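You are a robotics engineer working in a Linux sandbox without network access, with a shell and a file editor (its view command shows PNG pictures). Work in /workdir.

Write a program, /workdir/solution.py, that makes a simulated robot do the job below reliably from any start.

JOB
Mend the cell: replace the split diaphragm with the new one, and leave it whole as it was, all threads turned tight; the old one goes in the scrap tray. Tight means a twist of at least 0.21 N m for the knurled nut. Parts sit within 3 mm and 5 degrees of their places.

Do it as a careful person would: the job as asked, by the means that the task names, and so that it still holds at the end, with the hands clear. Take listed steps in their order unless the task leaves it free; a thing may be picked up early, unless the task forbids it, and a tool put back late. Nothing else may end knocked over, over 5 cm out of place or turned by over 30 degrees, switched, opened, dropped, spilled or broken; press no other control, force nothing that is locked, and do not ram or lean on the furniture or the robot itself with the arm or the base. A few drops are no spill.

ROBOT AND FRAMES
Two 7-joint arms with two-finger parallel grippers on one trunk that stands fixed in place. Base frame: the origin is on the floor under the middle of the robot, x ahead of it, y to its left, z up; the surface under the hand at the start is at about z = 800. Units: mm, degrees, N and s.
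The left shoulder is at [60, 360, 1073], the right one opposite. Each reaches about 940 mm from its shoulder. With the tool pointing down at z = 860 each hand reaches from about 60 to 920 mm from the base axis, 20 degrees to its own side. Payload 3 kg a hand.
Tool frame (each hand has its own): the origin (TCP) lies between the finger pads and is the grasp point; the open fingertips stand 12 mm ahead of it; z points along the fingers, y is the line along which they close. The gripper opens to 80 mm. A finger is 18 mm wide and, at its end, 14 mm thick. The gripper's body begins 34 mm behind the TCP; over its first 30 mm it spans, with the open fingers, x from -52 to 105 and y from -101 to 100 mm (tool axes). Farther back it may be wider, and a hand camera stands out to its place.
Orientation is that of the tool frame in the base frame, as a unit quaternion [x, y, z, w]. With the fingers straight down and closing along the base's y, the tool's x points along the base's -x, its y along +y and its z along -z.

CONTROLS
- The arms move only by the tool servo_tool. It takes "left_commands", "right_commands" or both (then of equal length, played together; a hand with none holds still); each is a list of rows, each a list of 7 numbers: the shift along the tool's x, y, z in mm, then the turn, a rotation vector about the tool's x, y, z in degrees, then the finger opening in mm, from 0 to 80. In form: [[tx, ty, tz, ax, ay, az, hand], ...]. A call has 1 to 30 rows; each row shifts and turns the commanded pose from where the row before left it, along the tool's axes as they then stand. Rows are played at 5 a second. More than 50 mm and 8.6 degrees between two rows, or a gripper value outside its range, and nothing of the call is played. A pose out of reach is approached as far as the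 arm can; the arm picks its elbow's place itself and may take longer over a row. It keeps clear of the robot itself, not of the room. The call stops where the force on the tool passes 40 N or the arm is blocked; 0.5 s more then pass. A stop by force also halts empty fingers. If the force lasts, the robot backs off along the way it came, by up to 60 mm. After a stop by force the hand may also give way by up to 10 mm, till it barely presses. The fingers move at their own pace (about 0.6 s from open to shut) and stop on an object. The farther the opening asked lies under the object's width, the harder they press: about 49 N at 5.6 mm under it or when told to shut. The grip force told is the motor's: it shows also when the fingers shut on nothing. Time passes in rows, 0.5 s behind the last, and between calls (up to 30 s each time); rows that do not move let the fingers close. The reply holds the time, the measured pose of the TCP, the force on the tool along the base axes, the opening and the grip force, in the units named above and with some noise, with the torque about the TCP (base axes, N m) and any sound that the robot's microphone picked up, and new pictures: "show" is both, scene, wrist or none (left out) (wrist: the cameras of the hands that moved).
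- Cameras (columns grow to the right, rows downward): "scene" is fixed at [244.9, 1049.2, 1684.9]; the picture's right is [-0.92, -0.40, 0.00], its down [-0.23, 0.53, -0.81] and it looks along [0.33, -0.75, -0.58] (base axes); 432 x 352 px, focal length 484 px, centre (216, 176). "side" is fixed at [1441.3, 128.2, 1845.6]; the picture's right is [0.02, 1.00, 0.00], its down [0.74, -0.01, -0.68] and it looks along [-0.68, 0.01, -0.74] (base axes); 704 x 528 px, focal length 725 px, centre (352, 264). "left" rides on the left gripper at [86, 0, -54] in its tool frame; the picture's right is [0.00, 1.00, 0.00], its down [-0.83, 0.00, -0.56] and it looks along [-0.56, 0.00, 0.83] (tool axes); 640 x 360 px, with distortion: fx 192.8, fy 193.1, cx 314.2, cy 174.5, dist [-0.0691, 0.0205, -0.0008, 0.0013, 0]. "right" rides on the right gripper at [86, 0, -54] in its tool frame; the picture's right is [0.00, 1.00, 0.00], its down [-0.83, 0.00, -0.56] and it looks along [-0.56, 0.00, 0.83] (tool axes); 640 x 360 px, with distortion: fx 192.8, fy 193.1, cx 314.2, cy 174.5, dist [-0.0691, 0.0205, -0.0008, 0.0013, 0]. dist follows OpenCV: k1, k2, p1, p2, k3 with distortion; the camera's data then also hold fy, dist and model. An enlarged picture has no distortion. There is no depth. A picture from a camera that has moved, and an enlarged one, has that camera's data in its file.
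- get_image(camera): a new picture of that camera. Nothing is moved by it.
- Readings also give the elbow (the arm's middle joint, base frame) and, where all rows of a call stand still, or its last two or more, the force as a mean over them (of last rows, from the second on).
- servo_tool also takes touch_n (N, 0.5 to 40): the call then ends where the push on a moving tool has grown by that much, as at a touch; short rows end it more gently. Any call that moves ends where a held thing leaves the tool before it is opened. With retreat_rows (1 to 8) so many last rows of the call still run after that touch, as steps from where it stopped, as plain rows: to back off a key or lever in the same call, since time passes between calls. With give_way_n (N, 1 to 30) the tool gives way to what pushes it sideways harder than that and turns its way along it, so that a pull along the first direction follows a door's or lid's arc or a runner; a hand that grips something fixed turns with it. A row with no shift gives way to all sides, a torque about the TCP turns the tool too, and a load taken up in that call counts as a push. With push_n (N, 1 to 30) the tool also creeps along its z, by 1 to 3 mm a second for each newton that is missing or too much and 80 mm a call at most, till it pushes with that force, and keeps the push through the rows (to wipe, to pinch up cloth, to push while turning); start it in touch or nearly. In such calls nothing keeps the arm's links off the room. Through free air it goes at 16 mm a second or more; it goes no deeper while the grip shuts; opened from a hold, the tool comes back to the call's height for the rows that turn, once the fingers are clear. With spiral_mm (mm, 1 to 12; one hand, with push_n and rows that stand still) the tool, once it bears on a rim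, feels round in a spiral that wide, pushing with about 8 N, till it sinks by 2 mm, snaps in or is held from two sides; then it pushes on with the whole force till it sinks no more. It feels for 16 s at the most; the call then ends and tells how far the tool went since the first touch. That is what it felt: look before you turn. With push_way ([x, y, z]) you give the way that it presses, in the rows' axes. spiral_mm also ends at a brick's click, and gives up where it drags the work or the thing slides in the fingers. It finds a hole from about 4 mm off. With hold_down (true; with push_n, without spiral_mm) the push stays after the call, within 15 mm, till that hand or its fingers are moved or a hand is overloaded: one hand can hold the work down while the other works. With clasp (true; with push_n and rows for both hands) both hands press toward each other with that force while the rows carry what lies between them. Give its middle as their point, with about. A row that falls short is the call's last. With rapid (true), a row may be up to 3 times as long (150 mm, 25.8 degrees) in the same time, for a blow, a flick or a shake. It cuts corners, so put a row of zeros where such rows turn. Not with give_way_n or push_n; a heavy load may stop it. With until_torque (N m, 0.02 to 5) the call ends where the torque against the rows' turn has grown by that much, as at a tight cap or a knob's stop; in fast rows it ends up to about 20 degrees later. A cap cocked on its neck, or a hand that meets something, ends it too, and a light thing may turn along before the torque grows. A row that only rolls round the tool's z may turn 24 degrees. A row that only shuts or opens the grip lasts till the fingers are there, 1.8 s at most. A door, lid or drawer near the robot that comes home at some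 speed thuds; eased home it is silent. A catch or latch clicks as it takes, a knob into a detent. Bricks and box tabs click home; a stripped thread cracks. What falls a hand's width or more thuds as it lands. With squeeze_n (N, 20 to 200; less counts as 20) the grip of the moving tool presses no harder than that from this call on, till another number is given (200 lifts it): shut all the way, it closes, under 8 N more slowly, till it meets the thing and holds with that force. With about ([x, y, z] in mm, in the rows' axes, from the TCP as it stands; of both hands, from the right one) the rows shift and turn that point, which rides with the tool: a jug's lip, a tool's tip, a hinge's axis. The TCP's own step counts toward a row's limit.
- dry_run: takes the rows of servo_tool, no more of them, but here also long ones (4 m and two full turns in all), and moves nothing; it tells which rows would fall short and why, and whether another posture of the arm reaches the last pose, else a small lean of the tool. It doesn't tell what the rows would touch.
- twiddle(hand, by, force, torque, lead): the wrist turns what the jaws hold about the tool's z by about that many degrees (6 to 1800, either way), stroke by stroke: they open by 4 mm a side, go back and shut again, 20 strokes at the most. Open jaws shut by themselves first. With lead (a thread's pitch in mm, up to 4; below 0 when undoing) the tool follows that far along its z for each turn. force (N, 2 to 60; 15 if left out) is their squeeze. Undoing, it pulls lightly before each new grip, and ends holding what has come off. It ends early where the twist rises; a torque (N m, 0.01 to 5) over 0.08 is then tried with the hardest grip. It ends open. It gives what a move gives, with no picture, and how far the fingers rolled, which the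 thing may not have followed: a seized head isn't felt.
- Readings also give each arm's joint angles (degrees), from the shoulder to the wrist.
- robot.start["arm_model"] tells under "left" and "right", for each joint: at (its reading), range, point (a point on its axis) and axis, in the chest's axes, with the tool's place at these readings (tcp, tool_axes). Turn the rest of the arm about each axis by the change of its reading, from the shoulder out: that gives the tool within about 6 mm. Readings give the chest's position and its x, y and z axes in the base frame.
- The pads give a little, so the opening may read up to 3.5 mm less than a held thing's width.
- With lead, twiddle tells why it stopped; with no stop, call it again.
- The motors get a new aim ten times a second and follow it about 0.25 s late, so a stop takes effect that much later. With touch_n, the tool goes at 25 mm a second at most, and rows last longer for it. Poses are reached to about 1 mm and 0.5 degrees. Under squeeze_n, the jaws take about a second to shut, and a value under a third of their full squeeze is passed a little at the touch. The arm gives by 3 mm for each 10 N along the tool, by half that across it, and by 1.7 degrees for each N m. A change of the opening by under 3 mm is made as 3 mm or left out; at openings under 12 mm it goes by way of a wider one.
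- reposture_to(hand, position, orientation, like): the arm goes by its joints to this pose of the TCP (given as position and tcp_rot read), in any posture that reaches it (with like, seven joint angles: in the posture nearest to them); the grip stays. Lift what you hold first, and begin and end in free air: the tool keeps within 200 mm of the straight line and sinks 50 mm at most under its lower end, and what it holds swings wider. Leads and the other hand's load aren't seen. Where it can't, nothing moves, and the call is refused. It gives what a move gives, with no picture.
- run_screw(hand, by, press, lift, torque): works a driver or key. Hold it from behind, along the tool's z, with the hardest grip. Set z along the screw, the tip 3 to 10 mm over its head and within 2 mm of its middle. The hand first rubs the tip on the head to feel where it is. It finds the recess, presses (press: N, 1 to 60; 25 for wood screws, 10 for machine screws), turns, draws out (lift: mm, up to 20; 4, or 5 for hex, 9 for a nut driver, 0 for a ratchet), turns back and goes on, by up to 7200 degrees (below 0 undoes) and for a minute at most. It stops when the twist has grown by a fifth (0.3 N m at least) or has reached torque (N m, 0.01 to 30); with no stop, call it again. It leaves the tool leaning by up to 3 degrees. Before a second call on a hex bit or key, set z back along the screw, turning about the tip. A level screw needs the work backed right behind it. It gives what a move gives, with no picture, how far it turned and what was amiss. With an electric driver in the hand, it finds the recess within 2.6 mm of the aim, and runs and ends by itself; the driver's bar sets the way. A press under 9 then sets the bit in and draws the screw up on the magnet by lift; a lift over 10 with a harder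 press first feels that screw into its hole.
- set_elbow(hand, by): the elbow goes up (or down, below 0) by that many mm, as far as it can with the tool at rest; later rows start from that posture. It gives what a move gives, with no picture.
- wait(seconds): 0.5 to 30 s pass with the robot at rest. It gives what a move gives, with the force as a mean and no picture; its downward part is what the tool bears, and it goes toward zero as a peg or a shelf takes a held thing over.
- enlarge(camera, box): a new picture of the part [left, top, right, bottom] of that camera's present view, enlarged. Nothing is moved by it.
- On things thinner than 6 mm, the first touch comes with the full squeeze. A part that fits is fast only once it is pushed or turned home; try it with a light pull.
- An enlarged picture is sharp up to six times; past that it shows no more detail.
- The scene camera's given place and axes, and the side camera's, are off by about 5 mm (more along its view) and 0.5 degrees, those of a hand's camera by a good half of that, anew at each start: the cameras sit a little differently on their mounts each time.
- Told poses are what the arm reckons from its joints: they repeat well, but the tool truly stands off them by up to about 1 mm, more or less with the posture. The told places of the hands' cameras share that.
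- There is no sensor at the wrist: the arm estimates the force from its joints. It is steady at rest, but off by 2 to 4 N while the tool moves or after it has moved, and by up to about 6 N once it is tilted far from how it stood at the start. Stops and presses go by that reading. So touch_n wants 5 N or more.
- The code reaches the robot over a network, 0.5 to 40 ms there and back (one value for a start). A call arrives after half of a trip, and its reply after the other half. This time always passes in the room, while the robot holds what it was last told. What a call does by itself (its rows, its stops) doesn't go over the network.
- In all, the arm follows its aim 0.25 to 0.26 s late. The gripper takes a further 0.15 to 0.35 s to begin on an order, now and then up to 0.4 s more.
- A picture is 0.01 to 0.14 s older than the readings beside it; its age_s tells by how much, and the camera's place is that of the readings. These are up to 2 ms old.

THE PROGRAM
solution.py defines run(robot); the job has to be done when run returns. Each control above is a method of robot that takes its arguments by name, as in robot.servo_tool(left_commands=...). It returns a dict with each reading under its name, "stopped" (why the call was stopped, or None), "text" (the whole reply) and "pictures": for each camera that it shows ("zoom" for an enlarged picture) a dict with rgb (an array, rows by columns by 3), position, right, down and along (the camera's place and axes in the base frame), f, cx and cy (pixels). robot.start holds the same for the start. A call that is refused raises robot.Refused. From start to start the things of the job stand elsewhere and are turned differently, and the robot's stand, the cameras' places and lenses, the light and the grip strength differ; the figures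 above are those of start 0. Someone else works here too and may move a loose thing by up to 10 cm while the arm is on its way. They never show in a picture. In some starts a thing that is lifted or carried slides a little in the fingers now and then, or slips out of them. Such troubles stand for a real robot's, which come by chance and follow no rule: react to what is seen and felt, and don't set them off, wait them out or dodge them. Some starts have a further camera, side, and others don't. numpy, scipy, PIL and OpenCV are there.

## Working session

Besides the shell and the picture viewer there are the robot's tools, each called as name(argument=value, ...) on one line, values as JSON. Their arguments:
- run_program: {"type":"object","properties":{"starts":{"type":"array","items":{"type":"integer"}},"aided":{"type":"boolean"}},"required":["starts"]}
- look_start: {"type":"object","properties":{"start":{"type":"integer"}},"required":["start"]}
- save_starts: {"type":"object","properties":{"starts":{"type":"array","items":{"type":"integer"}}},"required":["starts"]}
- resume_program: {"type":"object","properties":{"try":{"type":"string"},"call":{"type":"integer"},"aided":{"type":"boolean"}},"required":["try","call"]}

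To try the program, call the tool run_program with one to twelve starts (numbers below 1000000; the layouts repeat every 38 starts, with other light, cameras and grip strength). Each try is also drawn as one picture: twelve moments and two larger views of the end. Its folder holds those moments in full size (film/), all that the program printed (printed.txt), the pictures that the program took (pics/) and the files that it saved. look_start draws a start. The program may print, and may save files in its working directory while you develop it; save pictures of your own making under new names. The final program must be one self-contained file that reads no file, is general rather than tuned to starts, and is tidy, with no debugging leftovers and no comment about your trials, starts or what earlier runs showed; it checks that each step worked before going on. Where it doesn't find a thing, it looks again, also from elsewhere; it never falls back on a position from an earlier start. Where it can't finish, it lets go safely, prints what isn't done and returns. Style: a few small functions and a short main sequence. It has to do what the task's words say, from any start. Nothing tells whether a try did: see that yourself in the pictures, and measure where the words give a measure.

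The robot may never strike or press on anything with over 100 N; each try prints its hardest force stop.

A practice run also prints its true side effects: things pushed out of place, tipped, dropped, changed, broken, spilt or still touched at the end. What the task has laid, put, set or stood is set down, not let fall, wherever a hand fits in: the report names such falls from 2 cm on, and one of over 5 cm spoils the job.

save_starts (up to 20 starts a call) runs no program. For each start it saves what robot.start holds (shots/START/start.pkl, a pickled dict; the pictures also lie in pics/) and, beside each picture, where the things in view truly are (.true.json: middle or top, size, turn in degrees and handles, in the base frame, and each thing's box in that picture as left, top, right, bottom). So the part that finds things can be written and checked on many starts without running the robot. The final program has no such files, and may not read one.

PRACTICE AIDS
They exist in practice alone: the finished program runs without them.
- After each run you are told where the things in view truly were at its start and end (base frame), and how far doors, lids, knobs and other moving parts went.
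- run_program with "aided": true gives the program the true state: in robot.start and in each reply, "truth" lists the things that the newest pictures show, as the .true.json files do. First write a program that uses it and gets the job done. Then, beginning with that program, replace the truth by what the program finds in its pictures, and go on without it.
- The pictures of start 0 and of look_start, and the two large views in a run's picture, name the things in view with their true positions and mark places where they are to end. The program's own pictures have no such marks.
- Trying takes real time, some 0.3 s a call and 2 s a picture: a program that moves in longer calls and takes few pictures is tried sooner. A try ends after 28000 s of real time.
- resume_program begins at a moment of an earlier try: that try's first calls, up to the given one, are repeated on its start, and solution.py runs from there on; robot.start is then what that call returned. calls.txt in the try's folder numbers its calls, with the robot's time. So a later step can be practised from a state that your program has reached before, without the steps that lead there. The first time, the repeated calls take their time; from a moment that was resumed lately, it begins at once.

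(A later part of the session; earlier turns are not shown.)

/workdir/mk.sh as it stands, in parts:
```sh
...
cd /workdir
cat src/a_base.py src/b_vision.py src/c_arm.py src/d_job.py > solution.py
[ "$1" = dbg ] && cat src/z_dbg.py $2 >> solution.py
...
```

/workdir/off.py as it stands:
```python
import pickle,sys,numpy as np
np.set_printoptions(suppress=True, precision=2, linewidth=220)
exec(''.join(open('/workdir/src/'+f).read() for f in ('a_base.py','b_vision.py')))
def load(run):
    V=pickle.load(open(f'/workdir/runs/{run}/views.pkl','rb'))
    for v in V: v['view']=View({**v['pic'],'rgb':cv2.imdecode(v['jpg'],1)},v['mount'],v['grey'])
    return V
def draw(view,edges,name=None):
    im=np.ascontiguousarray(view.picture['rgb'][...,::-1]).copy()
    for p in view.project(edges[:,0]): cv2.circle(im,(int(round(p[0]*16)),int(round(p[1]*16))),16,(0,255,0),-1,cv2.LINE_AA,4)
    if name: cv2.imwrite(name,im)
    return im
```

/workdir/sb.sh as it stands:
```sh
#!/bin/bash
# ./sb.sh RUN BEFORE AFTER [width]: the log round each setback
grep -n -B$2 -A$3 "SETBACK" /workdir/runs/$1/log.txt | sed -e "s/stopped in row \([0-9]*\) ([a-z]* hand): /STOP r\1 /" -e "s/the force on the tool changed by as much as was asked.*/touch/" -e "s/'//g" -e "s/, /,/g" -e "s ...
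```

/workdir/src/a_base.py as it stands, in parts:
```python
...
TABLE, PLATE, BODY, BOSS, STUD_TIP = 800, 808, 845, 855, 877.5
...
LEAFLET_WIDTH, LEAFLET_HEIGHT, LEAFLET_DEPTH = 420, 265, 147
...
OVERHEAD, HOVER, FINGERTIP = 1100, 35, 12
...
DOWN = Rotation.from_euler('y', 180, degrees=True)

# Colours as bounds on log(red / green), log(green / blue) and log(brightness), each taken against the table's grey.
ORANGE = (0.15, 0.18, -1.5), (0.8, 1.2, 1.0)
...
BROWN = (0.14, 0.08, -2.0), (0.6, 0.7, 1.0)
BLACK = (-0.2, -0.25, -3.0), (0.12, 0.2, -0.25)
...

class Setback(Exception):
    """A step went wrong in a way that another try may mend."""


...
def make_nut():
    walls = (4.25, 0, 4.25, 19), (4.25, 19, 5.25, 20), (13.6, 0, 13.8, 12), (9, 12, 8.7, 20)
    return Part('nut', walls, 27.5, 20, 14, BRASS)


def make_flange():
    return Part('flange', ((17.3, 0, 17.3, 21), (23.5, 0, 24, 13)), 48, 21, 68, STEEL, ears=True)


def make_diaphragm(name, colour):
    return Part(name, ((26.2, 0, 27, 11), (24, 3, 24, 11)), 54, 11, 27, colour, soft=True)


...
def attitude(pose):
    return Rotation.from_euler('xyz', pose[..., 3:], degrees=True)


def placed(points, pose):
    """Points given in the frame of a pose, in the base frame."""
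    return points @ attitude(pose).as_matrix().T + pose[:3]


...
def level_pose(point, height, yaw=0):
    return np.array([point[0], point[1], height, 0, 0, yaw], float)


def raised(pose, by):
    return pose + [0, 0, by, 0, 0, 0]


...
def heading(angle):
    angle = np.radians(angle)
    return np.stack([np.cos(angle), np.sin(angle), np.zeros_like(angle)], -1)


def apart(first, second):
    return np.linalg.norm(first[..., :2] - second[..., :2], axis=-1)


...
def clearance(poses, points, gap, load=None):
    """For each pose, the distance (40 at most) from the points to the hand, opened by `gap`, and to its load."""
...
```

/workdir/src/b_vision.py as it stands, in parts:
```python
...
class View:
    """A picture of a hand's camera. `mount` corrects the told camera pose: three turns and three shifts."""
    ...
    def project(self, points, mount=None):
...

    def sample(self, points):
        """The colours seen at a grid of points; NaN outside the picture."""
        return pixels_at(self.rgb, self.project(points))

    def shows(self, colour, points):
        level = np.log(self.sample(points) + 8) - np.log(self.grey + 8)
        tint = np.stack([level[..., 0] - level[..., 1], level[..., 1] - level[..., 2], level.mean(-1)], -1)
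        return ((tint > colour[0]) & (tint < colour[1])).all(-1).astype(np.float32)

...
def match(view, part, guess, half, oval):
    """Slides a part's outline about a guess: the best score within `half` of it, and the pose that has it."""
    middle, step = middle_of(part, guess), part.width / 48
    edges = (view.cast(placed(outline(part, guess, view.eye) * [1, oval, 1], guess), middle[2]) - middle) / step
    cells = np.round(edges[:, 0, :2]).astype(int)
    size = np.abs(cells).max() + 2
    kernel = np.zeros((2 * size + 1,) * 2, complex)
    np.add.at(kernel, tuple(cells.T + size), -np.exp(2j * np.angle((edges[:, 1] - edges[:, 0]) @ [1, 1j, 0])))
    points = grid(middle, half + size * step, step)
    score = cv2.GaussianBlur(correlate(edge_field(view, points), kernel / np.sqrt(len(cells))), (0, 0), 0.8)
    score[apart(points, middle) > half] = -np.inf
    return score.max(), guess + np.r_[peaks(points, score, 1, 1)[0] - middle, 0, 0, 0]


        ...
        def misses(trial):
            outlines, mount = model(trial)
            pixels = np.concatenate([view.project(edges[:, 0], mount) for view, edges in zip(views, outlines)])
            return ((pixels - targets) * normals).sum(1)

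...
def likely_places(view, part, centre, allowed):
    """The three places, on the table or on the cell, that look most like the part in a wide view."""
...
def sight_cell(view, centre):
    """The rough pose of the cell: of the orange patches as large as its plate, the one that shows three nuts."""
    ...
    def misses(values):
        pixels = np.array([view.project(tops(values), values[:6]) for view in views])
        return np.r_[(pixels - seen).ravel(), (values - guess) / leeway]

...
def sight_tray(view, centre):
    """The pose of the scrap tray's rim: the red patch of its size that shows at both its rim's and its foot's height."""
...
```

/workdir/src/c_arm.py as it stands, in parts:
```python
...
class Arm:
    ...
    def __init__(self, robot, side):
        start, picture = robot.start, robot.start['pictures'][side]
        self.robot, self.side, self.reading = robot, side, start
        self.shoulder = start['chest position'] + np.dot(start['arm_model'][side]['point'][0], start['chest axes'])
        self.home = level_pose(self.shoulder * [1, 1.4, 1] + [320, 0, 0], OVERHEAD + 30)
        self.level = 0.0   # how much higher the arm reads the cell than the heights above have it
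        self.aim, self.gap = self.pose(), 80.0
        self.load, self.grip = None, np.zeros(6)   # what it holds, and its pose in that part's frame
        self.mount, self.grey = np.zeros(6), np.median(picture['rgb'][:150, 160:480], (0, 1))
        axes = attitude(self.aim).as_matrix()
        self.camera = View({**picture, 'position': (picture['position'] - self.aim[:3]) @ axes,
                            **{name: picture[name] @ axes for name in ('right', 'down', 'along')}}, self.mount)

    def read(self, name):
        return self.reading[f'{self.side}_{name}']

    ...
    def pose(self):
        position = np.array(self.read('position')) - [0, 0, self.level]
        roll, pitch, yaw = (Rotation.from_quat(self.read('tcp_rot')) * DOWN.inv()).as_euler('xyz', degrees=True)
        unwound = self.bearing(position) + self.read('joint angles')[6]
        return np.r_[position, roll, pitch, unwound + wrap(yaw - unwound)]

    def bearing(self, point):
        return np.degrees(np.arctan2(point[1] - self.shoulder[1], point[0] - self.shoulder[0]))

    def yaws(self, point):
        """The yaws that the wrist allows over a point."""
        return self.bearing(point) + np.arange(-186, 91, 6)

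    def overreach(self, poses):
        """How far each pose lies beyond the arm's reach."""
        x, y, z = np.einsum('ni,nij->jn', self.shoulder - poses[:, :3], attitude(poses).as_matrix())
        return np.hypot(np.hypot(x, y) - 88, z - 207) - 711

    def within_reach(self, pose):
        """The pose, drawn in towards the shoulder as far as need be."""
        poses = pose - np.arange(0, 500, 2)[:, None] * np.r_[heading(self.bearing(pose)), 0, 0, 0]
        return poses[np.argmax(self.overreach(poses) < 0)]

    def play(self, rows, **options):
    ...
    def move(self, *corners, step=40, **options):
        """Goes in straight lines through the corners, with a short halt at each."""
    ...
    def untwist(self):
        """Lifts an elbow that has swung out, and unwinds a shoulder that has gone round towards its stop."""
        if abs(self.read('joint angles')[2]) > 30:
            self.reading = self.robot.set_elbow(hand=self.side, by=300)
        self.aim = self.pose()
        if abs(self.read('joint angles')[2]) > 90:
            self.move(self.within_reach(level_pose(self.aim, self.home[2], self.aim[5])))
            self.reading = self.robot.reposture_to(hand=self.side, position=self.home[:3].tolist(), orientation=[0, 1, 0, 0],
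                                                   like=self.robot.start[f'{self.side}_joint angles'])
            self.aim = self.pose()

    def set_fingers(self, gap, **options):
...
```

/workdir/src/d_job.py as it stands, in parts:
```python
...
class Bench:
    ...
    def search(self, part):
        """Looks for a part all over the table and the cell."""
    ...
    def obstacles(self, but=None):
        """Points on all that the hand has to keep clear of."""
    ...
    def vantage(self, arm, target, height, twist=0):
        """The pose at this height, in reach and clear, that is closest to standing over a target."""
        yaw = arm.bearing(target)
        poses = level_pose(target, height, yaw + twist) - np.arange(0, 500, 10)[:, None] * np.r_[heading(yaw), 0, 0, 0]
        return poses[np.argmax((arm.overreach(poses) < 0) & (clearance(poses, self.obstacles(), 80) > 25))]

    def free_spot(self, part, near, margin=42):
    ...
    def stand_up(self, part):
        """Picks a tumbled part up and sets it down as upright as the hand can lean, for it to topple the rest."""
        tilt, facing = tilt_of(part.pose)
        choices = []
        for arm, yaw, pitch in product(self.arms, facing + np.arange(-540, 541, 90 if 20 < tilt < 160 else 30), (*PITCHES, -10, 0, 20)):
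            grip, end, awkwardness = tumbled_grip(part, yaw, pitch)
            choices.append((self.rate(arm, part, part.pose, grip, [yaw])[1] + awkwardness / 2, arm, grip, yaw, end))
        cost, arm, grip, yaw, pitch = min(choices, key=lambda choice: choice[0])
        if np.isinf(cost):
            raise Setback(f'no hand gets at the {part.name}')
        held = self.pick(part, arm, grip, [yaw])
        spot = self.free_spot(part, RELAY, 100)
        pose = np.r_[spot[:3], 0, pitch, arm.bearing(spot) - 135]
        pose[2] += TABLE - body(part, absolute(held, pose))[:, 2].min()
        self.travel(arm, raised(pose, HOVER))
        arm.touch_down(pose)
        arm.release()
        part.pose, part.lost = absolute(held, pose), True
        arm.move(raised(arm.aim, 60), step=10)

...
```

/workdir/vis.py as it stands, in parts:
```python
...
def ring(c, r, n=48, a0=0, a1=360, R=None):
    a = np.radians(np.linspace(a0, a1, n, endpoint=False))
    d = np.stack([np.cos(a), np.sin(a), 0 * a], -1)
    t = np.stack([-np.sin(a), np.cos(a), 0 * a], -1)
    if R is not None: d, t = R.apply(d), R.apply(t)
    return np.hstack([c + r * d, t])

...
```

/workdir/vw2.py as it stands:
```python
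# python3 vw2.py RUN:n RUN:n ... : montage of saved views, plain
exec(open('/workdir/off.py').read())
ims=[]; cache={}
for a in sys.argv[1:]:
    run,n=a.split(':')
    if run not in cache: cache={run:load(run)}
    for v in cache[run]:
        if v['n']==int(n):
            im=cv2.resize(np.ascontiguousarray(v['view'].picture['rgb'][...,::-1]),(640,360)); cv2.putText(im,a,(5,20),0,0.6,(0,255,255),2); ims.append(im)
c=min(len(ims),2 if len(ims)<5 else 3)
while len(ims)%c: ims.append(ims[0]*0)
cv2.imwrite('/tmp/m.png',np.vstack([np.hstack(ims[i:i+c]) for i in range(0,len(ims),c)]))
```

```bash
cd /workdir && ./sb.sh 019_start23 10 2 220 | head -60; echo ======; ./sb.sh 019_start5 10 4 220 | head -70; python3 -c "
import pickle
d=pickle.load(open('shots/0/start.pkl','rb'))
print(d['arm_model']['left']); print(d['arm_model']['right']); print([k for k in d])"
```

```text
81- 159.4 LIKELY #78 nut [array([624.79,225.04,865. ]),array([279.79,265.54,810. ]),array([692.29,160.54,810. ])]
82- 163.0 #79 l 13 {} p [625.4,225.9,995.0] F [1.6,-2.1,-1.2] o 80.0 0.1 j [0,10,14,117,-3,52,47] 
83- 165.8 #81 l 11 {rapid: True} p [624.3,225.3,995.6] F [1.6,-0.8,-0.5] o 80.0 0.0 j [-6,11,20,117,-4,53,-42] 
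84- 165.8 SIGHT #82 nut 2 near [624.79 225.04 871. ] -> NONE mid [623.87 224.18 875.35] tilt [37. -5.] yaw 353 q 0.41 e 6.4 rival 50 5.4 []
85- 178.1 #83 l 15 {rapid: True} p [281.2,266.4,949.1] F [0.5,-0.5,-1.0] o 80.0 0.0 j [-33,-98,68,174,69,100,-6] [left hand out of reach,approached as far as the arm can: row 14 (row 14: joint 2,4 at its end (1 is at the
86- 178.9 #85 set_elbow l p [281.1,266.4,949.1] F [0.6,-0.5,-1.0] j [-33,-98,68,174,69,100,-6]
87- 181.2 #86 l 10 {rapid: True} p [281.0,264.3,945.7] F [-0.8,-1.3,-0.5] o 80.0 0.1 j [-33,-98,70,174,70,100,-95] [left hand out of reach,approached as far as the arm can: row 9 (row 9: joint 2,4 at its end (1 is at the
88- 181.2 SIGHT #87 nut 2 near [279.79 265.54 816. ] -> OK mid [278.03 265.38 810. ] tilt [178. -35.] yaw 13 q 0.83 e 17.1 rival 1 10.8 []
89- 190.7 #88 set_elbow l p [281.0,264.3,945.7] F [-0.9,-1.2,-0.5] j [-33,-98,69,174,70,100,-95]
90- 191.8 #89 l 11 {} p [282.5,264.1,945.6] F [-0.2,-1.3,0.6] o 80.0 0.1 j [-34,-99,69,174,71,101,-95] [left hand out of reach,approached as far as the arm can: row 3 (row 3: joint 2,4 at its end (1 is at the shoulder); 
91: 191.8 SETBACK the left arm fell short
92- 192.8 #90 set_elbow l p [282.4,264.3,945.6] F [-0.2,-1.2,0.5] j [-34,-99,69,174,71,101,-95]
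93- 194.0 #91 l 10 {rapid: True} p [282.7,263.7,946.5] F [-0.1,-1.4,-0.4] o 80.0 0.1 j [-34,-99,69,174,71,101,-94] [left hand out of reach,approached as far as the arm can: row 3 (row 3: joint 2,4 at its end (1 is at the
94: 194.0 SETBACK the left arm fell short
95- 195.0 #92 set_elbow l p [282.7,263.7,946.5] F [-0.1,-1.4,-0.3] j [-34,-99,69,174,71,101,-94]
96- 196.1 #93 l 10 {rapid: True} p [284.3,263.6,947.5] F [-0.2,-1.2,-0.5] o 80.0 0.1 j [-34,-98,69,174,71,101,-93] [left hand out of reach,approached as far as the arm can: row 3 (row 3: joint 2,4 at its end (1 is at the
97: 196.1 SETBACK the left arm fell short
98- 197.1 #94 set_elbow l p [284.3,263.6,947.5] F [-0.2,-1.3,-0.5] j [-34,-98,69,174,71,101,-93]
99- 198.3 #95 l 10 {rapid: True} p [284.6,262.8,947.3] F [-0.4,-0.5,0.2] o 80.0 0.1 j [-34,-98,69,174,71,101,-92] [left hand out of reach,approached as far as the arm can: row 3 (row 3: joint 2,4 at its end (1 is at the 
100: 198.3 SETBACK the left arm fell short
101- 199.3 #96 set_elbow l p [284.7,262.8,947.3] F [-0.5,-0.5,0.2] j [-34,-98,69,174,71,101,-92]
102- 200.4 #97 l 10 {rapid: True} p [286.3,262.5,948.1] F [0.2,-1.1,-0.9] o 80.0 0.0 j [-35,-98,68,174,72,101,-92] [left hand out of reach,approached as far as the arm can: row 3 (row 3: joint 2,4 at its end (1 is at the
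103: 200.4 SETBACK the left arm fell short
104- 201.2 #98 set_elbow l p [286.1,262.8,948.2] F [0.1,-1.0,-0.9] j [-35,-98,68,174,72,101,-92]
105- 204.9 #99 l 16 {rapid: True} p [378.9,504.1,1130.5] F [-0.3,-1.5,-1.3] o 80.0 0.1 j [-83,-57,44,143,36,86,-59] 
======
299- 693.4 #290 r 1 {squeeze_n: 45} p [441.2,-14.2,821.2] F [1.9,-0.5,1.9] o 27.2 35.8 j [21,42,16,98,11,84,24] 
300- 695.7 #291 r 9 {touch_n: 20} p [440.6,-14.2,855.8] F [0.9,-1.0,-1.3] o 27.2 35.4 j [21,38,16,99,12,87,25] 
301- 700.3 #292 r 17 {rapid: True} p [440.5,-10.5,859.3] F [-0.1,-0.9,-0.1] o 27.2 36.4 j [105,36,-60,126,32,48,115] 
302- 702.2 #293 r 7 {touch_n: 6} p [440.4,-9.9,832.7] F [-0.8,-0.6,-0.4] o 27.2 35.6 j [106,43,-61,125,42,49,110] 
303- 704.1 #294 r 8 {touch_n: 6} p [440.0,-9.6,823.9] F [-1.8,-0.5,0.8] o 27.2 36.1 j [105,44,-59,125,42,48,110] STOP r7 touch
304- 705.2 #295 r 1 {} p [440.0,-9.6,823.9] F [-1.6,-0.7,0.9] o 36.2 0.0 j [105,44,-59,125,42,48,110] 
305- 707.4 #296 r 8 {} p [440.2,-10.1,883.8] F [-0.8,-1.2,-2.1] o 36.2 0.0 j [113,42,-70,126,40,55,110] 
306- 708.1 #297 l 1 {} p [381.8,503.8,1130.0] F [-1.4,-0.6,0.9] o 80.0 0.1 j [-15,-38,-7,145,-5,73,-20] 
307- 709.2 #298 set_elbow r p [440.5,-10.5,883.8] F [-1.6,-1.1,-2.2] j [107,32,-63,127,28,50,118]
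308- 712.3 #299 r 26 {rapid: True} p [427.6,-109.7,1131.0] F [-0.1,-0.9,-0.5] o 36.2 0.1 j [96,99,-131,115,69,136,119] [right hand out of reach,approached as far as the arm can: row 12 (row 12: joint 2,7 at its end (1 is
309: 712.3 SETBACK the right arm fell short
310- 713.0 #300 l 1 {} p [381.7,503.9,1130.1] F [-0.8,0.3,0.2] o 80.0 0.0 j [-15,-38,-7,145,-5,73,-20] 
311- 713.9 #301 set_elbow r p [427.7,-109.8,1131.0] F [0.1,-0.8,-0.6] j [96,99,-131,115,68,136,119]
312- 715.0 #302 r 3 {} p [428.0,-113.7,1131.9] F [-0.8,-0.5,-0.3] o 36.2 0.0 j [98,99,-131,119,71,133,119] 
313- 720.1 #303 reposture_to r p [380.2,-504.2,1130.2] F [-0.3,-0.4,-0.3] j [-6,-39,-15,145,-9,73,-16]
{'at': [1.78, -23.35, 1.88, 132.26, 0.79, 71.12, 3.24], 'range': [[-164.0, 164.0], [-99.0, 99.0], [-164.0, 164.0], [6.0, 174.0], [-164.0, 164.0], [-33.0, 179.0], [-209.0, 119.0]], 'point': [[60.0, 360.0, 0.0], [60.0, 360.0, 0.0], [-65.2, 363.9, 290.1], [10.4, 358.8, 322.8], [399.7, 335.5, 276.3], [399.7, 335.5, 276.3], [487.5, 330.5, 169.3]], 'axis': [[0.0, 0.0, -1.0], [0.0311, 0.9995, 0.0], [0.3962, -0.0123, -0.9181], [0.0613, 0.998, 0.013], [-0.9444, 0.0537, 0.3243], [0.0568, 0.9984, -0.0001], [0.0007, 0.0, 1.0]], 'slides': [False, False, False, False, False, False, False], 'tcp': [487.4, 330.5, 69.3], 'tool_axes': [[-1.0, 0.0003, 0.0007], [0.0003, 1.0, -0.0001], [-0.0007, 0.0, -1.0]]}
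{'at': [15.25, 11.99, 5.77, 93.29, -1.25, 74.82, 21.24], 'range': [[-164.0, 164.0], [-99.0, 99.0], [-164.0, 164.0], [6.0, 174.0], [-164.0, 164.0], [-33.0, 179.0], [-209.0, 119.0]], 'point': [[60.0, -360.0, 0.0], [60.0, -360.0, 0.0], [123.3, -342.7, 309.1], [198.6, -313.6, 292.1], [564.8, -173.3, 270.9], [564.8, -173.3, 270.9], [646.8, -141.4, 163.8]], 'axis': [[0.0, 0.0, 1.0], [-0.2631, 0.9648, 0.0], [0.2004, 0.0546, 0.9782], [-0.3567, 0.934, 0.0209], [0.8995, 0.3494, -0.2624], [-0.3621, 0.9321, -0.0002], [-0.0005, -0.0004, -1.0]], 'slides': [False, False, False, False, False, False, False], 'tcp': [646.8, -141.5, 63.8], 'tool_axes': [[-1.0, 0.0002, 0.0005], [0.0002, 1.0, -0.0004], [-0.0005, -0.0004, -1.0]]}
['stopped', 'text', 'time_s', 'left_position', 'left_tcp_rot', 'left_contact_force', 'left_ft_torque', 'left_opening', 'left_gripper_force', 'left_joint angles', 'left_elbow', 'right_position', 'right_tcp_rot', 'right_contact_force', 'right_ft_torque', 'right_opening', 'right_gripper_force', 'right_joint angles', 'right_elbow', 'chest position', 'chest axes', 'pictures', 'arm_model']
```

```bash
cd /workdir && for r in 019_start5 019_start13 019_start23; do echo == $r; grep -E "TRUTH|LIKELY|DROP|CAL" runs/$r/log.txt | sed -e "s/array//g" -e "s/  */ /g" -e "s/'knurled n', //g" | cut -c1-210; done
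```

```text
== 019_start5
 17.9 CAL (([ 0.08, 0.03, -0.16, 2.71, -4.12, -3.62]), ([716.91, 37.24, 886. , 0. , 0. , -3.98])) q 0.89
 29.9 CAL (([ 0.08, 0.03, -0.16, 2.7 , -3.95, -3.87]), ([716.91, 37.24, 886. , 0. , 0. , -3.97])) q 0.89
 35.9 LIKELY #23 new diaphragm [([578.91, -28.76, 805.5 ]), ([979.41, 263.74, 805.5 ]), ([656.91, 22.24, 860.5 ])]
 58.8 CAL (([-0.17, -0.19, 0.13, 1.39, -2.3 , 1.99]), ([716.91, 37.24, 886. , 0. , 0. , -3.97])) q 0.92
 153.3 DROP nut at [-107.38 12.62 922.58]
 158.9 TRUTH [([591.0, 57.0, 810.0], 0), ([687.0, -8.0, 876.0], 0), ([693.0, 86.0, 876.0], 0)]
 158.9 LIKELY #77 nut [([590.03, 55.86, 810. ]), ([783.53, 105.36, 810. ]), ([645.53, 115.86, 810. ])]
 192.8 DROP nut at [-29.01 -26.89 931.71]
 198.2 TRUTH [([552.0, 193.0, 810.0], 180), ([687.0, -8.0, 876.0], 0), ([693.0, 86.0, 876.0], 0)]
 198.2 LIKELY #96 nut [([551.41, 191.85, 810. ]), ([717.91, 35.85, 865. ]), ([785.41, 104.85, 810. ])]
 243.6 TRUTH [([429.0, -14.0, 812.0], 59), ([687.0, -8.0, 876.0], 0), ([693.0, 86.0, 876.0], 0)]
 243.6 LIKELY #116 nut [([713.5 , 88.22, 865. ]), ([800.5 , 106.22, 810. ]), ([793. , -9.28, 810. ])]
 291.6 TRUTH [([429.0, -14.0, 812.0], 59), ([687.0, -8.0, 876.0], 0), ([693.0, 86.0, 876.0], 0)]
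 291.6 LIKELY #130 nut [([709. , -6.28, 865. ]), ([820. , 10.22, 810. ]), ([427. , -19.78, 810. ])]
 369.4 TRUTH [([438.0, -10.0, 810.0], 0), ([687.0, -8.0, 876.0], 0), ([693.0, 86.0, 876.0], 0)]
 369.4 LIKELY #160 nut [([438.24, -10.91, 810. ]), ([813.24, 44.59, 810. ]), ([712.74, 88.09, 865. ])]
 407.1 DROP nut at [-99.72 56.55 934.17]
 412.6 TRUTH [([592.0, 79.0, 810.0], 0), ([687.0, -8.0, 876.0], 0), ([693.0, 86.0, 876.0], 0)]
 412.6 LIKELY #183 nut [([591.69, 78.79, 810. ]), ([719.19, 35.29, 865. ]), ([773.19, -41.21, 810. ])]
 445.7 DROP nut at [-36.21 -90.42 906.94]
 451.7 TRUTH [([658.0, -34.0, 818.0], 0), ([687.0, -8.0, 876.0], 0), ([693.0, 86.0, 876.0], 0)]
 451.7 LIKELY #202 nut [([662.71, -33.68, 810. ]), ([719.71, 36.82, 865. ]), ([785.71, 104.32, 810. ])]
 487.3 DROP nut at [-144.02 -1.75 930.87]
 493.3 TRUTH [([449.0, 167.0, 810.0], 180), ([687.0, -8.0, 876.0], 0), ([693.0, 86.0, 876.0], 0)]
 493.3 LIKELY #221 nut [([448.39, 165.99, 810. ]), ([721.39, 38.49, 865. ]), ([787.39, 38.49, 810. ])]
 550.8 TRUTH [([430.0, -16.0, 812.0], 59), ([687.0, -8.0, 876.0], 0), ([693.0, 86.0, 876.0], 0)]
 550.8 LIKELY #245 nut [([797.55, 106.91, 810. ]), ([791.55, -8.59, 810. ]), ([721.05, 36.41, 865. ])]
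 598.1 TRUTH [([430.0, -16.0, 812.0], 59), ([687.0, -8.0, 876.0], 0), ([693.0, 86.0, 876.0], 0)]
 598.1 LIKELY #259 nut [([709.05, -5.59, 865. ]), ([716.55, 91.91, 865. ]), ([829.05, 126.41, 810. ])]
 645.8 TRUTH [([430.0, -16.0, 812.0], 59), ([687.0, -8.0, 876.0], 0), ([693.0, 86.0, 876.0], 0)]
 645.8 LIKELY #274 nut [([770.55, 138.41, 810. ]), ([428.55, -19.09, 810. ]), ([788.55, 75.41, 810. ])]
 726.0 TRUTH [([440.0, -12.0, 810.0], 0), ([687.0, -8.0, 876.0], 0), ([693.0, 86.0, 876.0], 0)]
 726.0 LIKELY #306 nut [([439.81, -12.24, 810. ]), ([712.81, 88.26, 865. ]), ([802.81, 107.76, 810. ])]
== 019_start13
 17.6 CAL (([-0.12, 0.08, 0.08, 0.43, 0.82, 1.01]), ([697.25, 102.91, 886. , 0. , 0. , -1.01])) q 0.90
 29.2 CAL (([-0.12, 0.08, 0.07, 0.43, 1.16, 0.51]), ([697.26, 102.91, 886. , 0. , 0. , -1. ])) q 0.91
 35.0 LIKELY #23 new diaphragm [([821.76, -96.59, 805.5 ]), ([ 943.26, -149.09, 805.5 ]), ([892.26, -39.59, 805.5 ])]
 59.6 CAL (([-0.37, -0.13, 0.42, -0.05, 1.84, -5.3 ]), ([697.26, 102.91, 886. , 0. , 0. , -1. ])) q 0.95
 155.3 DROP nut at [-104.21 -80.87 911.45]
 160.6 TRUTH [([733.0, -204.0, 813.0], 90), ([670.0, 57.0, 876.0], 0), ([671.0, 150.0, 876.0], 0)]
 160.6 LIKELY #77 nut [([699.55, 103.04, 865. ]), ([ 716.05, -199.96, 810. ]), ([761.05, 173.54, 810. ])]
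== 019_start23
 18.6 CAL (([ 0.19, -0.05, -0.09, -0.49, -0.37, -2.86]), ([623.17, 225.4 , 886. , 0. , 0. , 5.75])) q 0.88
 29.7 CAL (([ 0.19, -0.06, -0.09, -0.48, -0.15, -3.2 ]), ([623.17, 225.4 , 886. , 0. , 0. , 5.75])) q 0.87
 35.5 LIKELY #23 new diaphragm [([687.67, 103.9 , 805.5 ]), ([872.17, -11.6 , 805.5 ]), ([ 857.17, -224.6 , 805.5 ])]
 60.3 CAL (([-0.13, 0.1 , -0.13, -1.18, -0.42, -0.25]), ([623.17, 225.4 , 886. , 0. , 0. , 5.74])) q 0.91
 153.7 DROP nut at [-110.88 16.15 928.71]
 159.4 TRUTH []
 159.4 LIKELY #78 nut [([624.79, 225.04, 865. ]), ([279.79, 265.54, 810. ]), ([692.29, 160.54, 810. ])]
```

```bash
cd /workdir && python3 vw2.py 019_start5:116 019_start5:259 019_start13:77 019_start23:78
```

```text
(no output)
```

View /tmp/m.png

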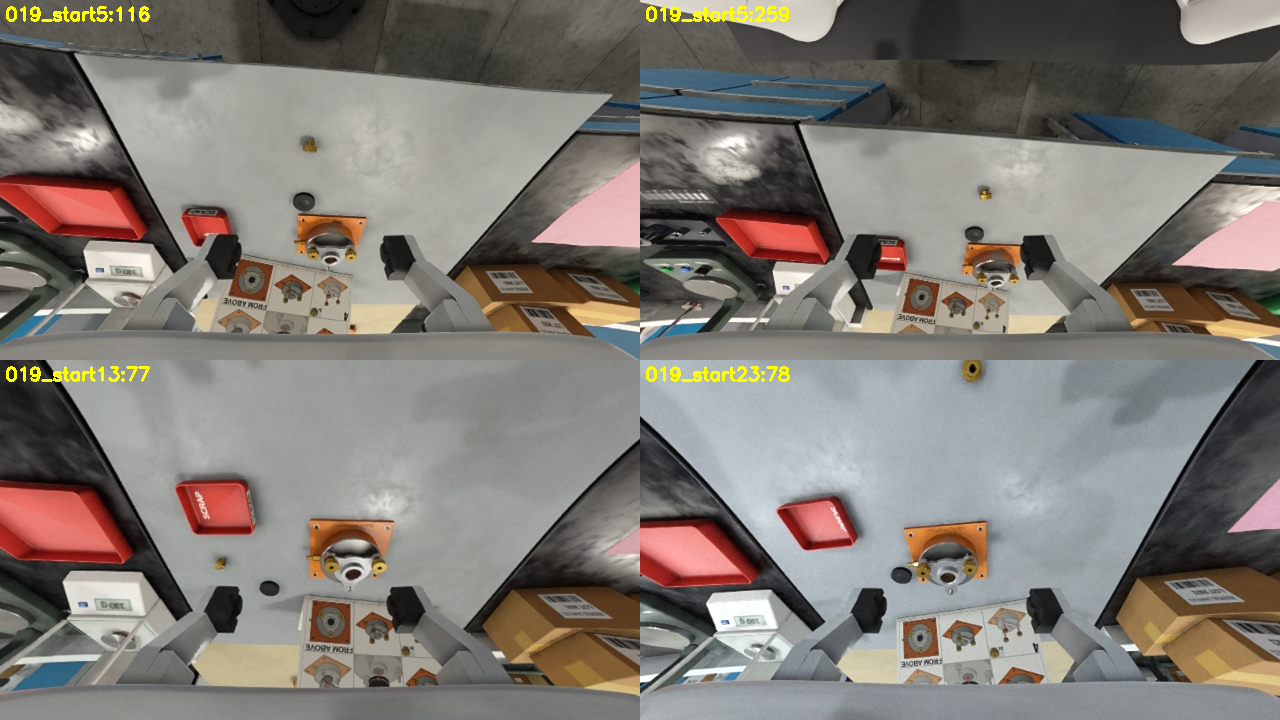

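```bash
cd /workdir && mkdir -p old/src019 && cp src/*.py old/src019/ && python3 - <<'E'
import re
def sub(f,a,b,n=1):
    s=open(f).read(); assert s.count(a)>=1,(f,a); assert n==0 or s.count(a)==n,(f,a,s.count(a)); open(f,'w').write(s.replace(a,b))
c='src/c_arm.py'
sub(c,"""        self.robot, self.side, self.reading = robot, side, start
""","""        self.robot, self.side, self.reading = robot, side, start
        self.sense = 1 if side == 'left' else -1   # the arms mirror each other
""")
sub(c,"self.bearing(position) + self.read('joint angles')[6]","self.bearing(position) + self.sense * self.read('joint angles')[6]")
sub(c,"self.bearing(point) + np.arange(-186, 91, 6)","self.bearing(point) + np.sort(self.sense * np.arange(-186, 91, 6))")
sub(c,'''        """How far each pose lies beyond the arm's reach."""
        x, y, z = np.einsum('ni,nij->jn', self.shoulder - poses[:, :3], attitude(poses).as_matrix())
        return np.hypot(np.hypot(x, y) - 88, z - 207) - 711

    def within_reach(self, pose):
        """The pose, drawn in towards the shoulder as far as need be."""
        poses = pose - np.arange(0, 500, 2)[:, None] * np.r_[heading(self.bearing(pose)), 0, 0, 0]
        return poses[np.argmax(self.overreach(poses) < 0)]
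''','''        """How far each pose lies outside the arm's reach, be it too far from the shoulder or too close."""
        x, y, z = np.einsum('ni,nij->jn', self.shoulder - poses[:, :3], attitude(poses).as_matrix())
        wrist = np.hypot(np.hypot(x, y) - 88, z - 207)
        return np.maximum(wrist - 711, 270 - wrist)

    def within_reach(self, pose, obstacles=np.empty((0, 3))):
        """The pose, shifted on its line to the shoulder as far as need be to lie in reach and clear."""
        shifts = np.array(sorted(range(-500, 300, 4), key=abs))
        poses = pose + shifts[:, None] * np.r_[heading(self.bearing(pose)), 0, 0, 0]
        poses = poses[self.overreach(poses) < 0]
        return next((pose for pose in poses if clearance(pose[None], obstacles, 80) > 25), poses[0])
''')
sub(c,'''        """Lifts an elbow that has swung out, and unwinds a shoulder that has gone round towards its stop."""
        if abs(self.read('joint angles')[2]) > 30:
            self.reading = self.robot.set_elbow(hand=self.side, by=300)
        self.aim = self.pose()
        if abs(self.read('joint angles')[2]) > 90:
            self.move(self.within_reach(level_pose(self.aim, self.home[2], self.aim[5])))
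            self.reading = self.robot.reposture_to(hand=self.side, position=self.home[:3].tolist(), orientation=[0, 1, 0, 0],
                                                   like=self.robot.start[f'{self.side}_joint angles'])
            self.aim = self.pose()
''','''        """Lifts an elbow that has swung out, and unwinds a shoulder that has gone round towards its stops."""
        if abs(self.read('joint angles')[2]) > 30:
            self.reading = self.robot.set_elbow(hand=self.side, by=300)
        self.aim = self.pose()
        if np.abs(self.read('joint angles')[1:3]).max() > 90:
            if self.aim[2] < OVERHEAD - 100:
                self.move(self.within_reach(raised(self.aim, OVERHEAD - self.aim[2])))
            self.reading = self.robot.reposture_to(
                hand=self.side, position=self.home[:3].tolist(), orientation=DOWN.as_quat().tolist(),
                like=self.robot.start[f'{self.side}_joint angles'])
            self.aim = self.pose()
''')
b='src/b_vision.py'
sub(b,"size = np.abs(cells).max() + 2","size = np.abs(cells).max(initial=0) + 2")
sub(b,"kernel / np.sqrt(len(cells)))","kernel / np.sqrt(len(cells) + 1))")
sub(b,'''    def sample(self, points):''','''    def misses(self, points, place):
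        """By how much the lines of sight through the points miss a place."""
        rays = points - self.eye
        return np.linalg.norm(np.cross(rays, place[:3] - self.eye), axis=-1) / np.linalg.norm(rays, axis=-1)

    def sample(self, points):''')
d='src/d_job.py'
sub(d,'''        yaw = arm.bearing(target)
        poses = level_pose(target, height, yaw + twist) - np.arange(0, 500, 10)[:, None] * np.r_[heading(yaw), 0, 0, 0]
        return poses[np.argmax((arm.overreach(poses) < 0) & (clearance(poses, self.obstacles(), 80) > 25))]
''','''        return arm.within_reach(level_pose(target, height, arm.bearing(target) + twist), self.obstacles())
''')
sub(d,"arm.bearing(spot) - 135]","arm.bearing(spot) - arm.sense * 135]")
E
cat > lk.py <<'E'
# ranks of the true part among the likely places, over all wide views with truth
exec(open('/workdir/off.py').read())
import glob,os,re
cases=[]
if not os.path.exists('/tmp/wide.pkl'):
    W=[]
    for r in sorted(glob.glob('runs/01[689]_*')):
        run=os.path.basename(r); log=open(r+'/log.txt').read()
        m=re.search(r'leaflet \[([^\]]*)\]',log)
        if not m: continue
        leaf=np.array(m.group(1).split(),float); st=sorted(glob.glob(r+'/state_*.pkl'))
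        cell=pickle.load(open(st[0],'rb'))['bench']['cell']
        for v in pickle.load(open(r+'/views.pkl','rb')):
            if v['near'] is None and v['truth'] and v['hand'][2]>1080: W.append((run,leaf,cell,v))
    pickle.dump(W,open('/tmp/wide.pkl','wb'))
W=pickle.load(open('/tmp/wide.pkl','rb'))
print(len(W))
P={'knurled nut':make_nut(),'new diaphragm':make_diaphragm('new diaphragm',BLACK),'split diaphragm':make_diaphragm('split diaphragm',BROWN),'flange':make_flange()}
from collections import Counter
R=Counter()
for run,leaf,cell,v in W:
    view=View({**v['pic'],'rgb':cv2.imdecode(v['jpg'],1)},v['mount'],v['grey'])
    T=[(next((k for k in P if k in t['name']),None),np.array(t['centre'],float),t['tilt']) for t in v['truth'] if 'centre' in t]
    T=[t for t in T if t[0]]
    for name,c,tilt in T:
        if apart(c,cell)<57 and tilt<3 and c[2]>848: continue
        part=P[name]; others=[(P[n],o) for n,o,_ in T if o is not c and n==name]
        def allowed(view, points):
            behind = (points - leaf[:3]) @ heading(leaf[5] + np.array([0, 90])).T
            free = ((behind[..., 0] < 0) | (np.abs(behind[..., 1]) > LEAFLET_WIDTH / 2)) & (points[..., 0] < 980)
            free &= apart(points, cell) < 80 if points[0, 0, 2] > BODY else apart(points, cell) > 70
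            return free & np.all([view.misses(points,o)>21 for p,o in others], 0)
        L=likely_places(view,part,cell,allowed)
        d=[apart(l,c) for l in L]; k=next((i for i,x in enumerate(d) if x<18),9)
        R[name,k]+=1
        if k: print(run,v['n'],name,c,tilt,k,'px',view.project(c).round(),[tuple(l[:3].round().astype(int).tolist()) for l in L],'cell',cell[:2].round())
print(sorted(R.items()))
E
time python3 lk.py
```

```text
123
016_start9 275 knurled nut [660. 195. 810.] 0 1 px [397. 128.] [(679, 123, 810), (658, 195, 810), (819, 115, 810)] cell [750.  45.]
018_start65 213 new diaphragm [ 377. -504. 1115.] 12 9 px [-896.  361.] [(284, 194, 806), (284, 243, 806), (774, -265, 806)] cell [734.  68.]
018_start76 118 knurled nut [459. 323. 813.] 90 1 px [355.  87.] [(795, 129, 810), (462, 323, 810), (731, 152, 865)] cell [729. 155.]
018_start76 123 knurled nut [459. 323. 813.] 90 2 px [388. 152.] [(824, 147, 810), (734, 152, 865), (450, 315, 810)] cell [729. 155.]
018_start76 128 knurled nut [459. 323. 813.] 90 9 px [453.  -6.] [(732, 153, 865), (798, 224, 810), (660, 231, 810)] cell [729. 155.]
018_start76 133 knurled nut [459. 323. 813.] 90 9 px [246.  -6.] [(728, 153, 865), (774, 101, 810), (648, 93, 810)] cell [729. 155.]
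018_start76 143 new diaphragm [762.  31. 805.] 0 9 px [160. 241.] [(672, 204, 860), (740, 252, 806), (741, 86, 806)] cell [729. 155.]
018_start76 148 knurled nut [459. 323. 813.] 90 9 px [ 381. -128.] [(728, 156, 865), (653, 87, 810), (791, 78, 810)] cell [729. 155.]
018_start76 161 knurled nut [459. 323. 813.] 90 2 px [388. 152.] [(824, 147, 810), (735, 152, 865), (450, 315, 810)] cell [729. 155.]
018_start76 166 knurled nut [459. 323. 813.] 90 9 px [453.  -7.] [(732, 155, 865), (798, 224, 810), (660, 231, 810)] cell [729. 155.]
018_start76 171 knurled nut [459. 323. 813.] 90 9 px [247.  -5.] [(728, 153, 865), (774, 101, 810), (648, 92, 810)] cell [729. 155.]
018_start76 181 new diaphragm [762.  31. 805.] 0 9 px [161. 241.] [(671, 203, 860), (741, 246, 806), (729, 152, 860)] cell [729. 155.]
018_start76 186 knurled nut [459. 323. 813.] 90 9 px [ 380. -127.] [(728, 156, 865), (653, 87, 810), (800, 228, 810)] cell [729. 155.]
018_start76 194 knurled nut [459. 323. 813.] 90 2 px [356.  88.] [(729, 153, 865), (797, 132, 810), (462, 321, 810)] cell [729. 155.]
018_start76 199 knurled nut [459. 323. 813.] 90 2 px [387. 152.] [(824, 149, 810), (734, 153, 865), (465, 323, 810)] cell [729. 155.]
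018_start76 206 knurled nut [459. 323. 813.] 90 9 px [ 522. -229.] [(728, 153, 865), (800, 224, 810), (773, 210, 865)] cell [729. 155.]
018_start76 211 knurled nut [459. 323. 813.] 90 9 px [504.  -5.] [(798, 222, 810), (660, 230, 810), (752, 197, 865)] cell [729. 155.]
018_start76 216 knurled nut [459. 323. 813.] 90 9 px [ 827. -553.] [(726, 155, 865), (801, 222, 810), (779, 197, 865)] cell [729. 155.]
018_start76 221 knurled nut [638. 305. 810.] 0 9 px [312. -35.] [(792, 83, 810), (782, 120, 865), (726, 155, 865)] cell [729. 155.]
018_start76 221 knurled nut [459. 323. 813.] 90 9 px [  364. -1014.] [(792, 83, 810), (782, 120, 865), (726, 155, 865)] cell [729. 155.]
018_start76 226 knurled nut [459. 323. 813.] 90 9 px [ 765. -120.] [(732, 156, 865), (792, 71, 810), (761, 218, 810)] cell [729. 155.]
018_start76 231 knurled nut [459. 323. 813.] 90 9 px [267.  -5.] [(729, 153, 865), (650, 90, 810), (774, 101, 810)] cell [729. 155.]
018_start76 236 knurled nut [638. 305. 810.] 0 9 px [408. -14.] [(731, 155, 865), (803, 227, 810), (954, 474, 810)] cell [729. 155.]
018_start76 236 knurled nut [459. 323. 813.] 90 9 px [ 718. -934.] [(731, 155, 865), (803, 227, 810), (954, 474, 810)] cell [729. 155.]
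019_start13 77 knurled nut [ 733. -204.  813.] 90 9 px [221. 204.] [(700, 103, 865), (715, -199, 810), (760, 173, 810)] cell [697. 103.]
019_start5 116 knurled nut [429. -14. 812.] 59 2 px [310. 146.] [(723, 37, 865), (813, 45, 810), (427, -15, 810)] cell [717.  37.]
019_start5 245 knurled nut [430. -16. 812.] 59 2 px [310. 146.] [(811, 45, 810), (721, 37, 865), (429, -15, 810)] cell [717.  37.]
[(('flange', 0), 3), (('knurled nut', 0), 44), (('knurled nut', 1), 2), (('knurled nut', 2), 6), (('knurled nut', 9), 16), (('new diaphragm', 0), 120), (('new diaphragm', 9), 3), (('split diaphragm', 0), 2)]
real	0m58.493s
user	0m56.190s
sys	0m3.382s
```

```bash
cd /workdir && cat > /tmp/hue.py <<'E'
exec(open('/workdir/off.py').read())
W=pickle.load(open('/tmp/wide.pkl','rb'))
im=np.full((800,1000,3),255,np.uint8)
def dots(view,pts,col):
    lv=np.log(view.sample(pts[None])+8)-np.log(view.grey+8); lv=lv.reshape(-1,3); lv=lv[np.isfinite(lv).all(1)]
    for a,b in zip(lv[:,0]-lv[:,1],lv[:,1]-lv[:,2]): cv2.circle(im,(int(100+b*500),int(700-a*700)),1,col,-1)
for run,leaf,cell,v in W:
    view=View({**v['pic'],'rgb':cv2.imdecode(v['jpg'],1)},v['mount'],v['grey'])
    dots(view,placed(np.array([[-75,y,0] for y in (-55,-30,0,30,55)]),level_pose(cell,808,cell[5])),(0,0,255))
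    for t in v['truth']:
        if 'centre' not in t: continue
        c=np.array(t['centre'],float)
        if 'nut' in t['name']: dots(view,ring(9,c+[0,0,6])[::2,0],(0,160,0) if t['tilt']<20 else (255,0,0))
        if 'split' in t['name']: dots(view,ring(3,c+[0,0,6 if c[2]<840 else 24])[::4,0],(0,0,0))
for a in np.arange(0,1,.1): cv2.line(im,(0,int(700-a*700)),(1000,int(700-a*700)),(200,200,200),1)
for b in np.arange(0,1.8,.2): cv2.line(im,(int(100+b*500),0),(int(100+b*500),800),(200,200,200),1)
cv2.imwrite('/tmp/m.png',im)
E
python3 /tmp/hue.py
```

```text
(no output)
```

View /tmp/m.png

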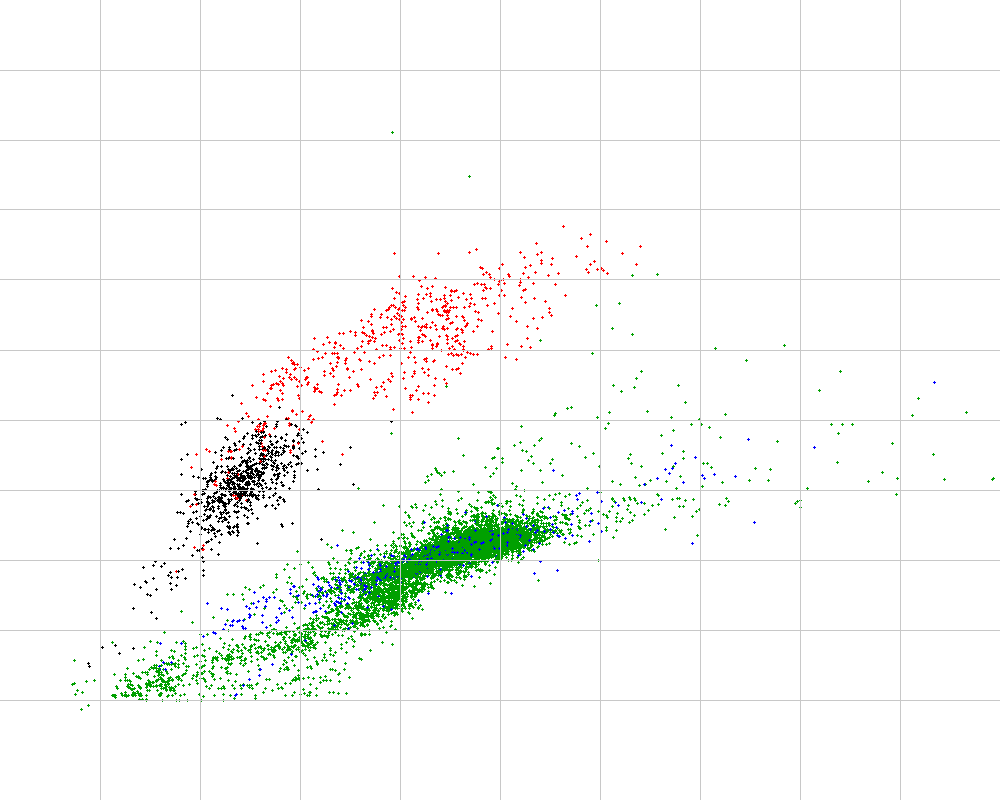

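```bash
cd /workdir && cat > /tmp/ct.py <<'E'
exec(open('/workdir/off.py').read())
W=pickle.load(open('/tmp/wide.pkl','rb')); out=[]
seen={}
for run,leaf,cell,v in W:
    seen[run]=seen.get(run,0)+1
    if seen[run]>3: continue
    view=View({**v['pic'],'rgb':cv2.imdecode(v['jpg'],1)},v['mount'],v['grey'])
    if seen[run]==1: c=sight_cell(view,np.array([700.,120])); print(run,'cell',None if c is None else round(float(apart(c,cell)),1),end=' ')
    if seen[run]==3:
        t=sight_tray(view,cell); tr=[x for x in v['truth'] if x['name']=='scrap tray']
        print('tray',None if t is None else (t[:2]-tr[0]['centre'][:2]).round(1) if tr else '?')
E
python3 /tmp/ct.py > /tmp/before.txt
python3 - <<'E'
def sub(f,a,b,n=1):
    s=open(f).read(); assert s.count(a)>=1,(f,a); assert n==0 or s.count(a)==n,(f,a,s.count(a)); open(f,'w').write(s.replace(a,b))
a='src/a_base.py'
s=open(a).read(); i=s.index('# Colours as bounds'); j=s.index('class Setback')
s=s[:i]+'''# Colours as bounds on redness, yellowness and brightness, in logarithms against the table's grey.
ORANGE = (0.03, 0.18, -1.5), (0.5, 1.2, 1.0)
RED = (0.28, -0.25, -1.8), (3.0, 0.22, 1.0)
BRASS = (-1.0, 0.08, -1.8), (0.0, 2.0, 1.5)
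BROWN = (0.06, 0.08, -2.0), (0.4, 0.7, 1.0)
BLACK = (-0.2, -0.25, -3.0), (0.12, 0.2, -0.25)
STEEL = (-0.15, -0.2, -2.0), (0.15, 0.15, 1.5)


'''+s[j:]
open(a,'w').write(s)
sub('src/b_vision.py','''        level = np.log(self.sample(points) + 8) - np.log(self.grey + 8)
        tint = np.stack([level[..., 0] - level[..., 1], level[..., 1] - level[..., 2], level.mean(-1)], -1)
''','''        red, green, blue = np.moveaxis(np.log(self.sample(points) + 8) - np.log(self.grey + 8), -1, 0)
        tint = np.stack([red - green - (green - blue) / 2, green - blue, (red + green + blue) / 3], -1)
''')
E
python3 /tmp/ct.py > /tmp/after.txt; paste /tmp/before.txt /tmp/after.txt | column -t -s$'\t'; python3 lk.py | grep -v "px \[ *[0-9-]*\. *-"
```

```text
123
018_start65 213 new diaphragm [ 377. -504. 1115.] 12 9 px [-896.  361.] [(284, 194, 806), (284, 243, 806), (773, -265, 806)] cell [734.  68.]
018_start76 143 new diaphragm [762.  31. 805.] 0 9 px [160. 241.] [(672, 204, 860), (740, 251, 806), (741, 86, 806)] cell [729. 155.]
018_start76 181 new diaphragm [762.  31. 805.] 0 9 px [161. 241.] [(669, 203, 860), (741, 246, 806), (731, 150, 860)] cell [729. 155.]
[(('flange', 0), 3), (('knurled nut', 0), 53), (('knurled nut', 1), 3), (('knurled nut', 2), 2), (('knurled nut', 9), 10), (('new diaphragm', 0), 120), (('new diaphragm', 9), 3), (('split diaphragm', 0), 2)]Traceback (most recent call last):
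  File "/tmp/ct.py", line 11, in <module>
    print('tray',None if t is None else (t[:2]-tr[0]['centre'][:2]).round(1) if tr else '?')
                                               ~~~~~^^^^^^^^^^
KeyError: 'centre'
Traceback (most recent call last):
  File "/tmp/ct.py", line 11, in <module>
    print('tray',None if t is None else (t[:2]-tr[0]['centre'][:2]).round(1) if tr else '?')
                                               ~~~~~^^^^^^^^^^
KeyError: 'centre'
bash: column: command not found
```

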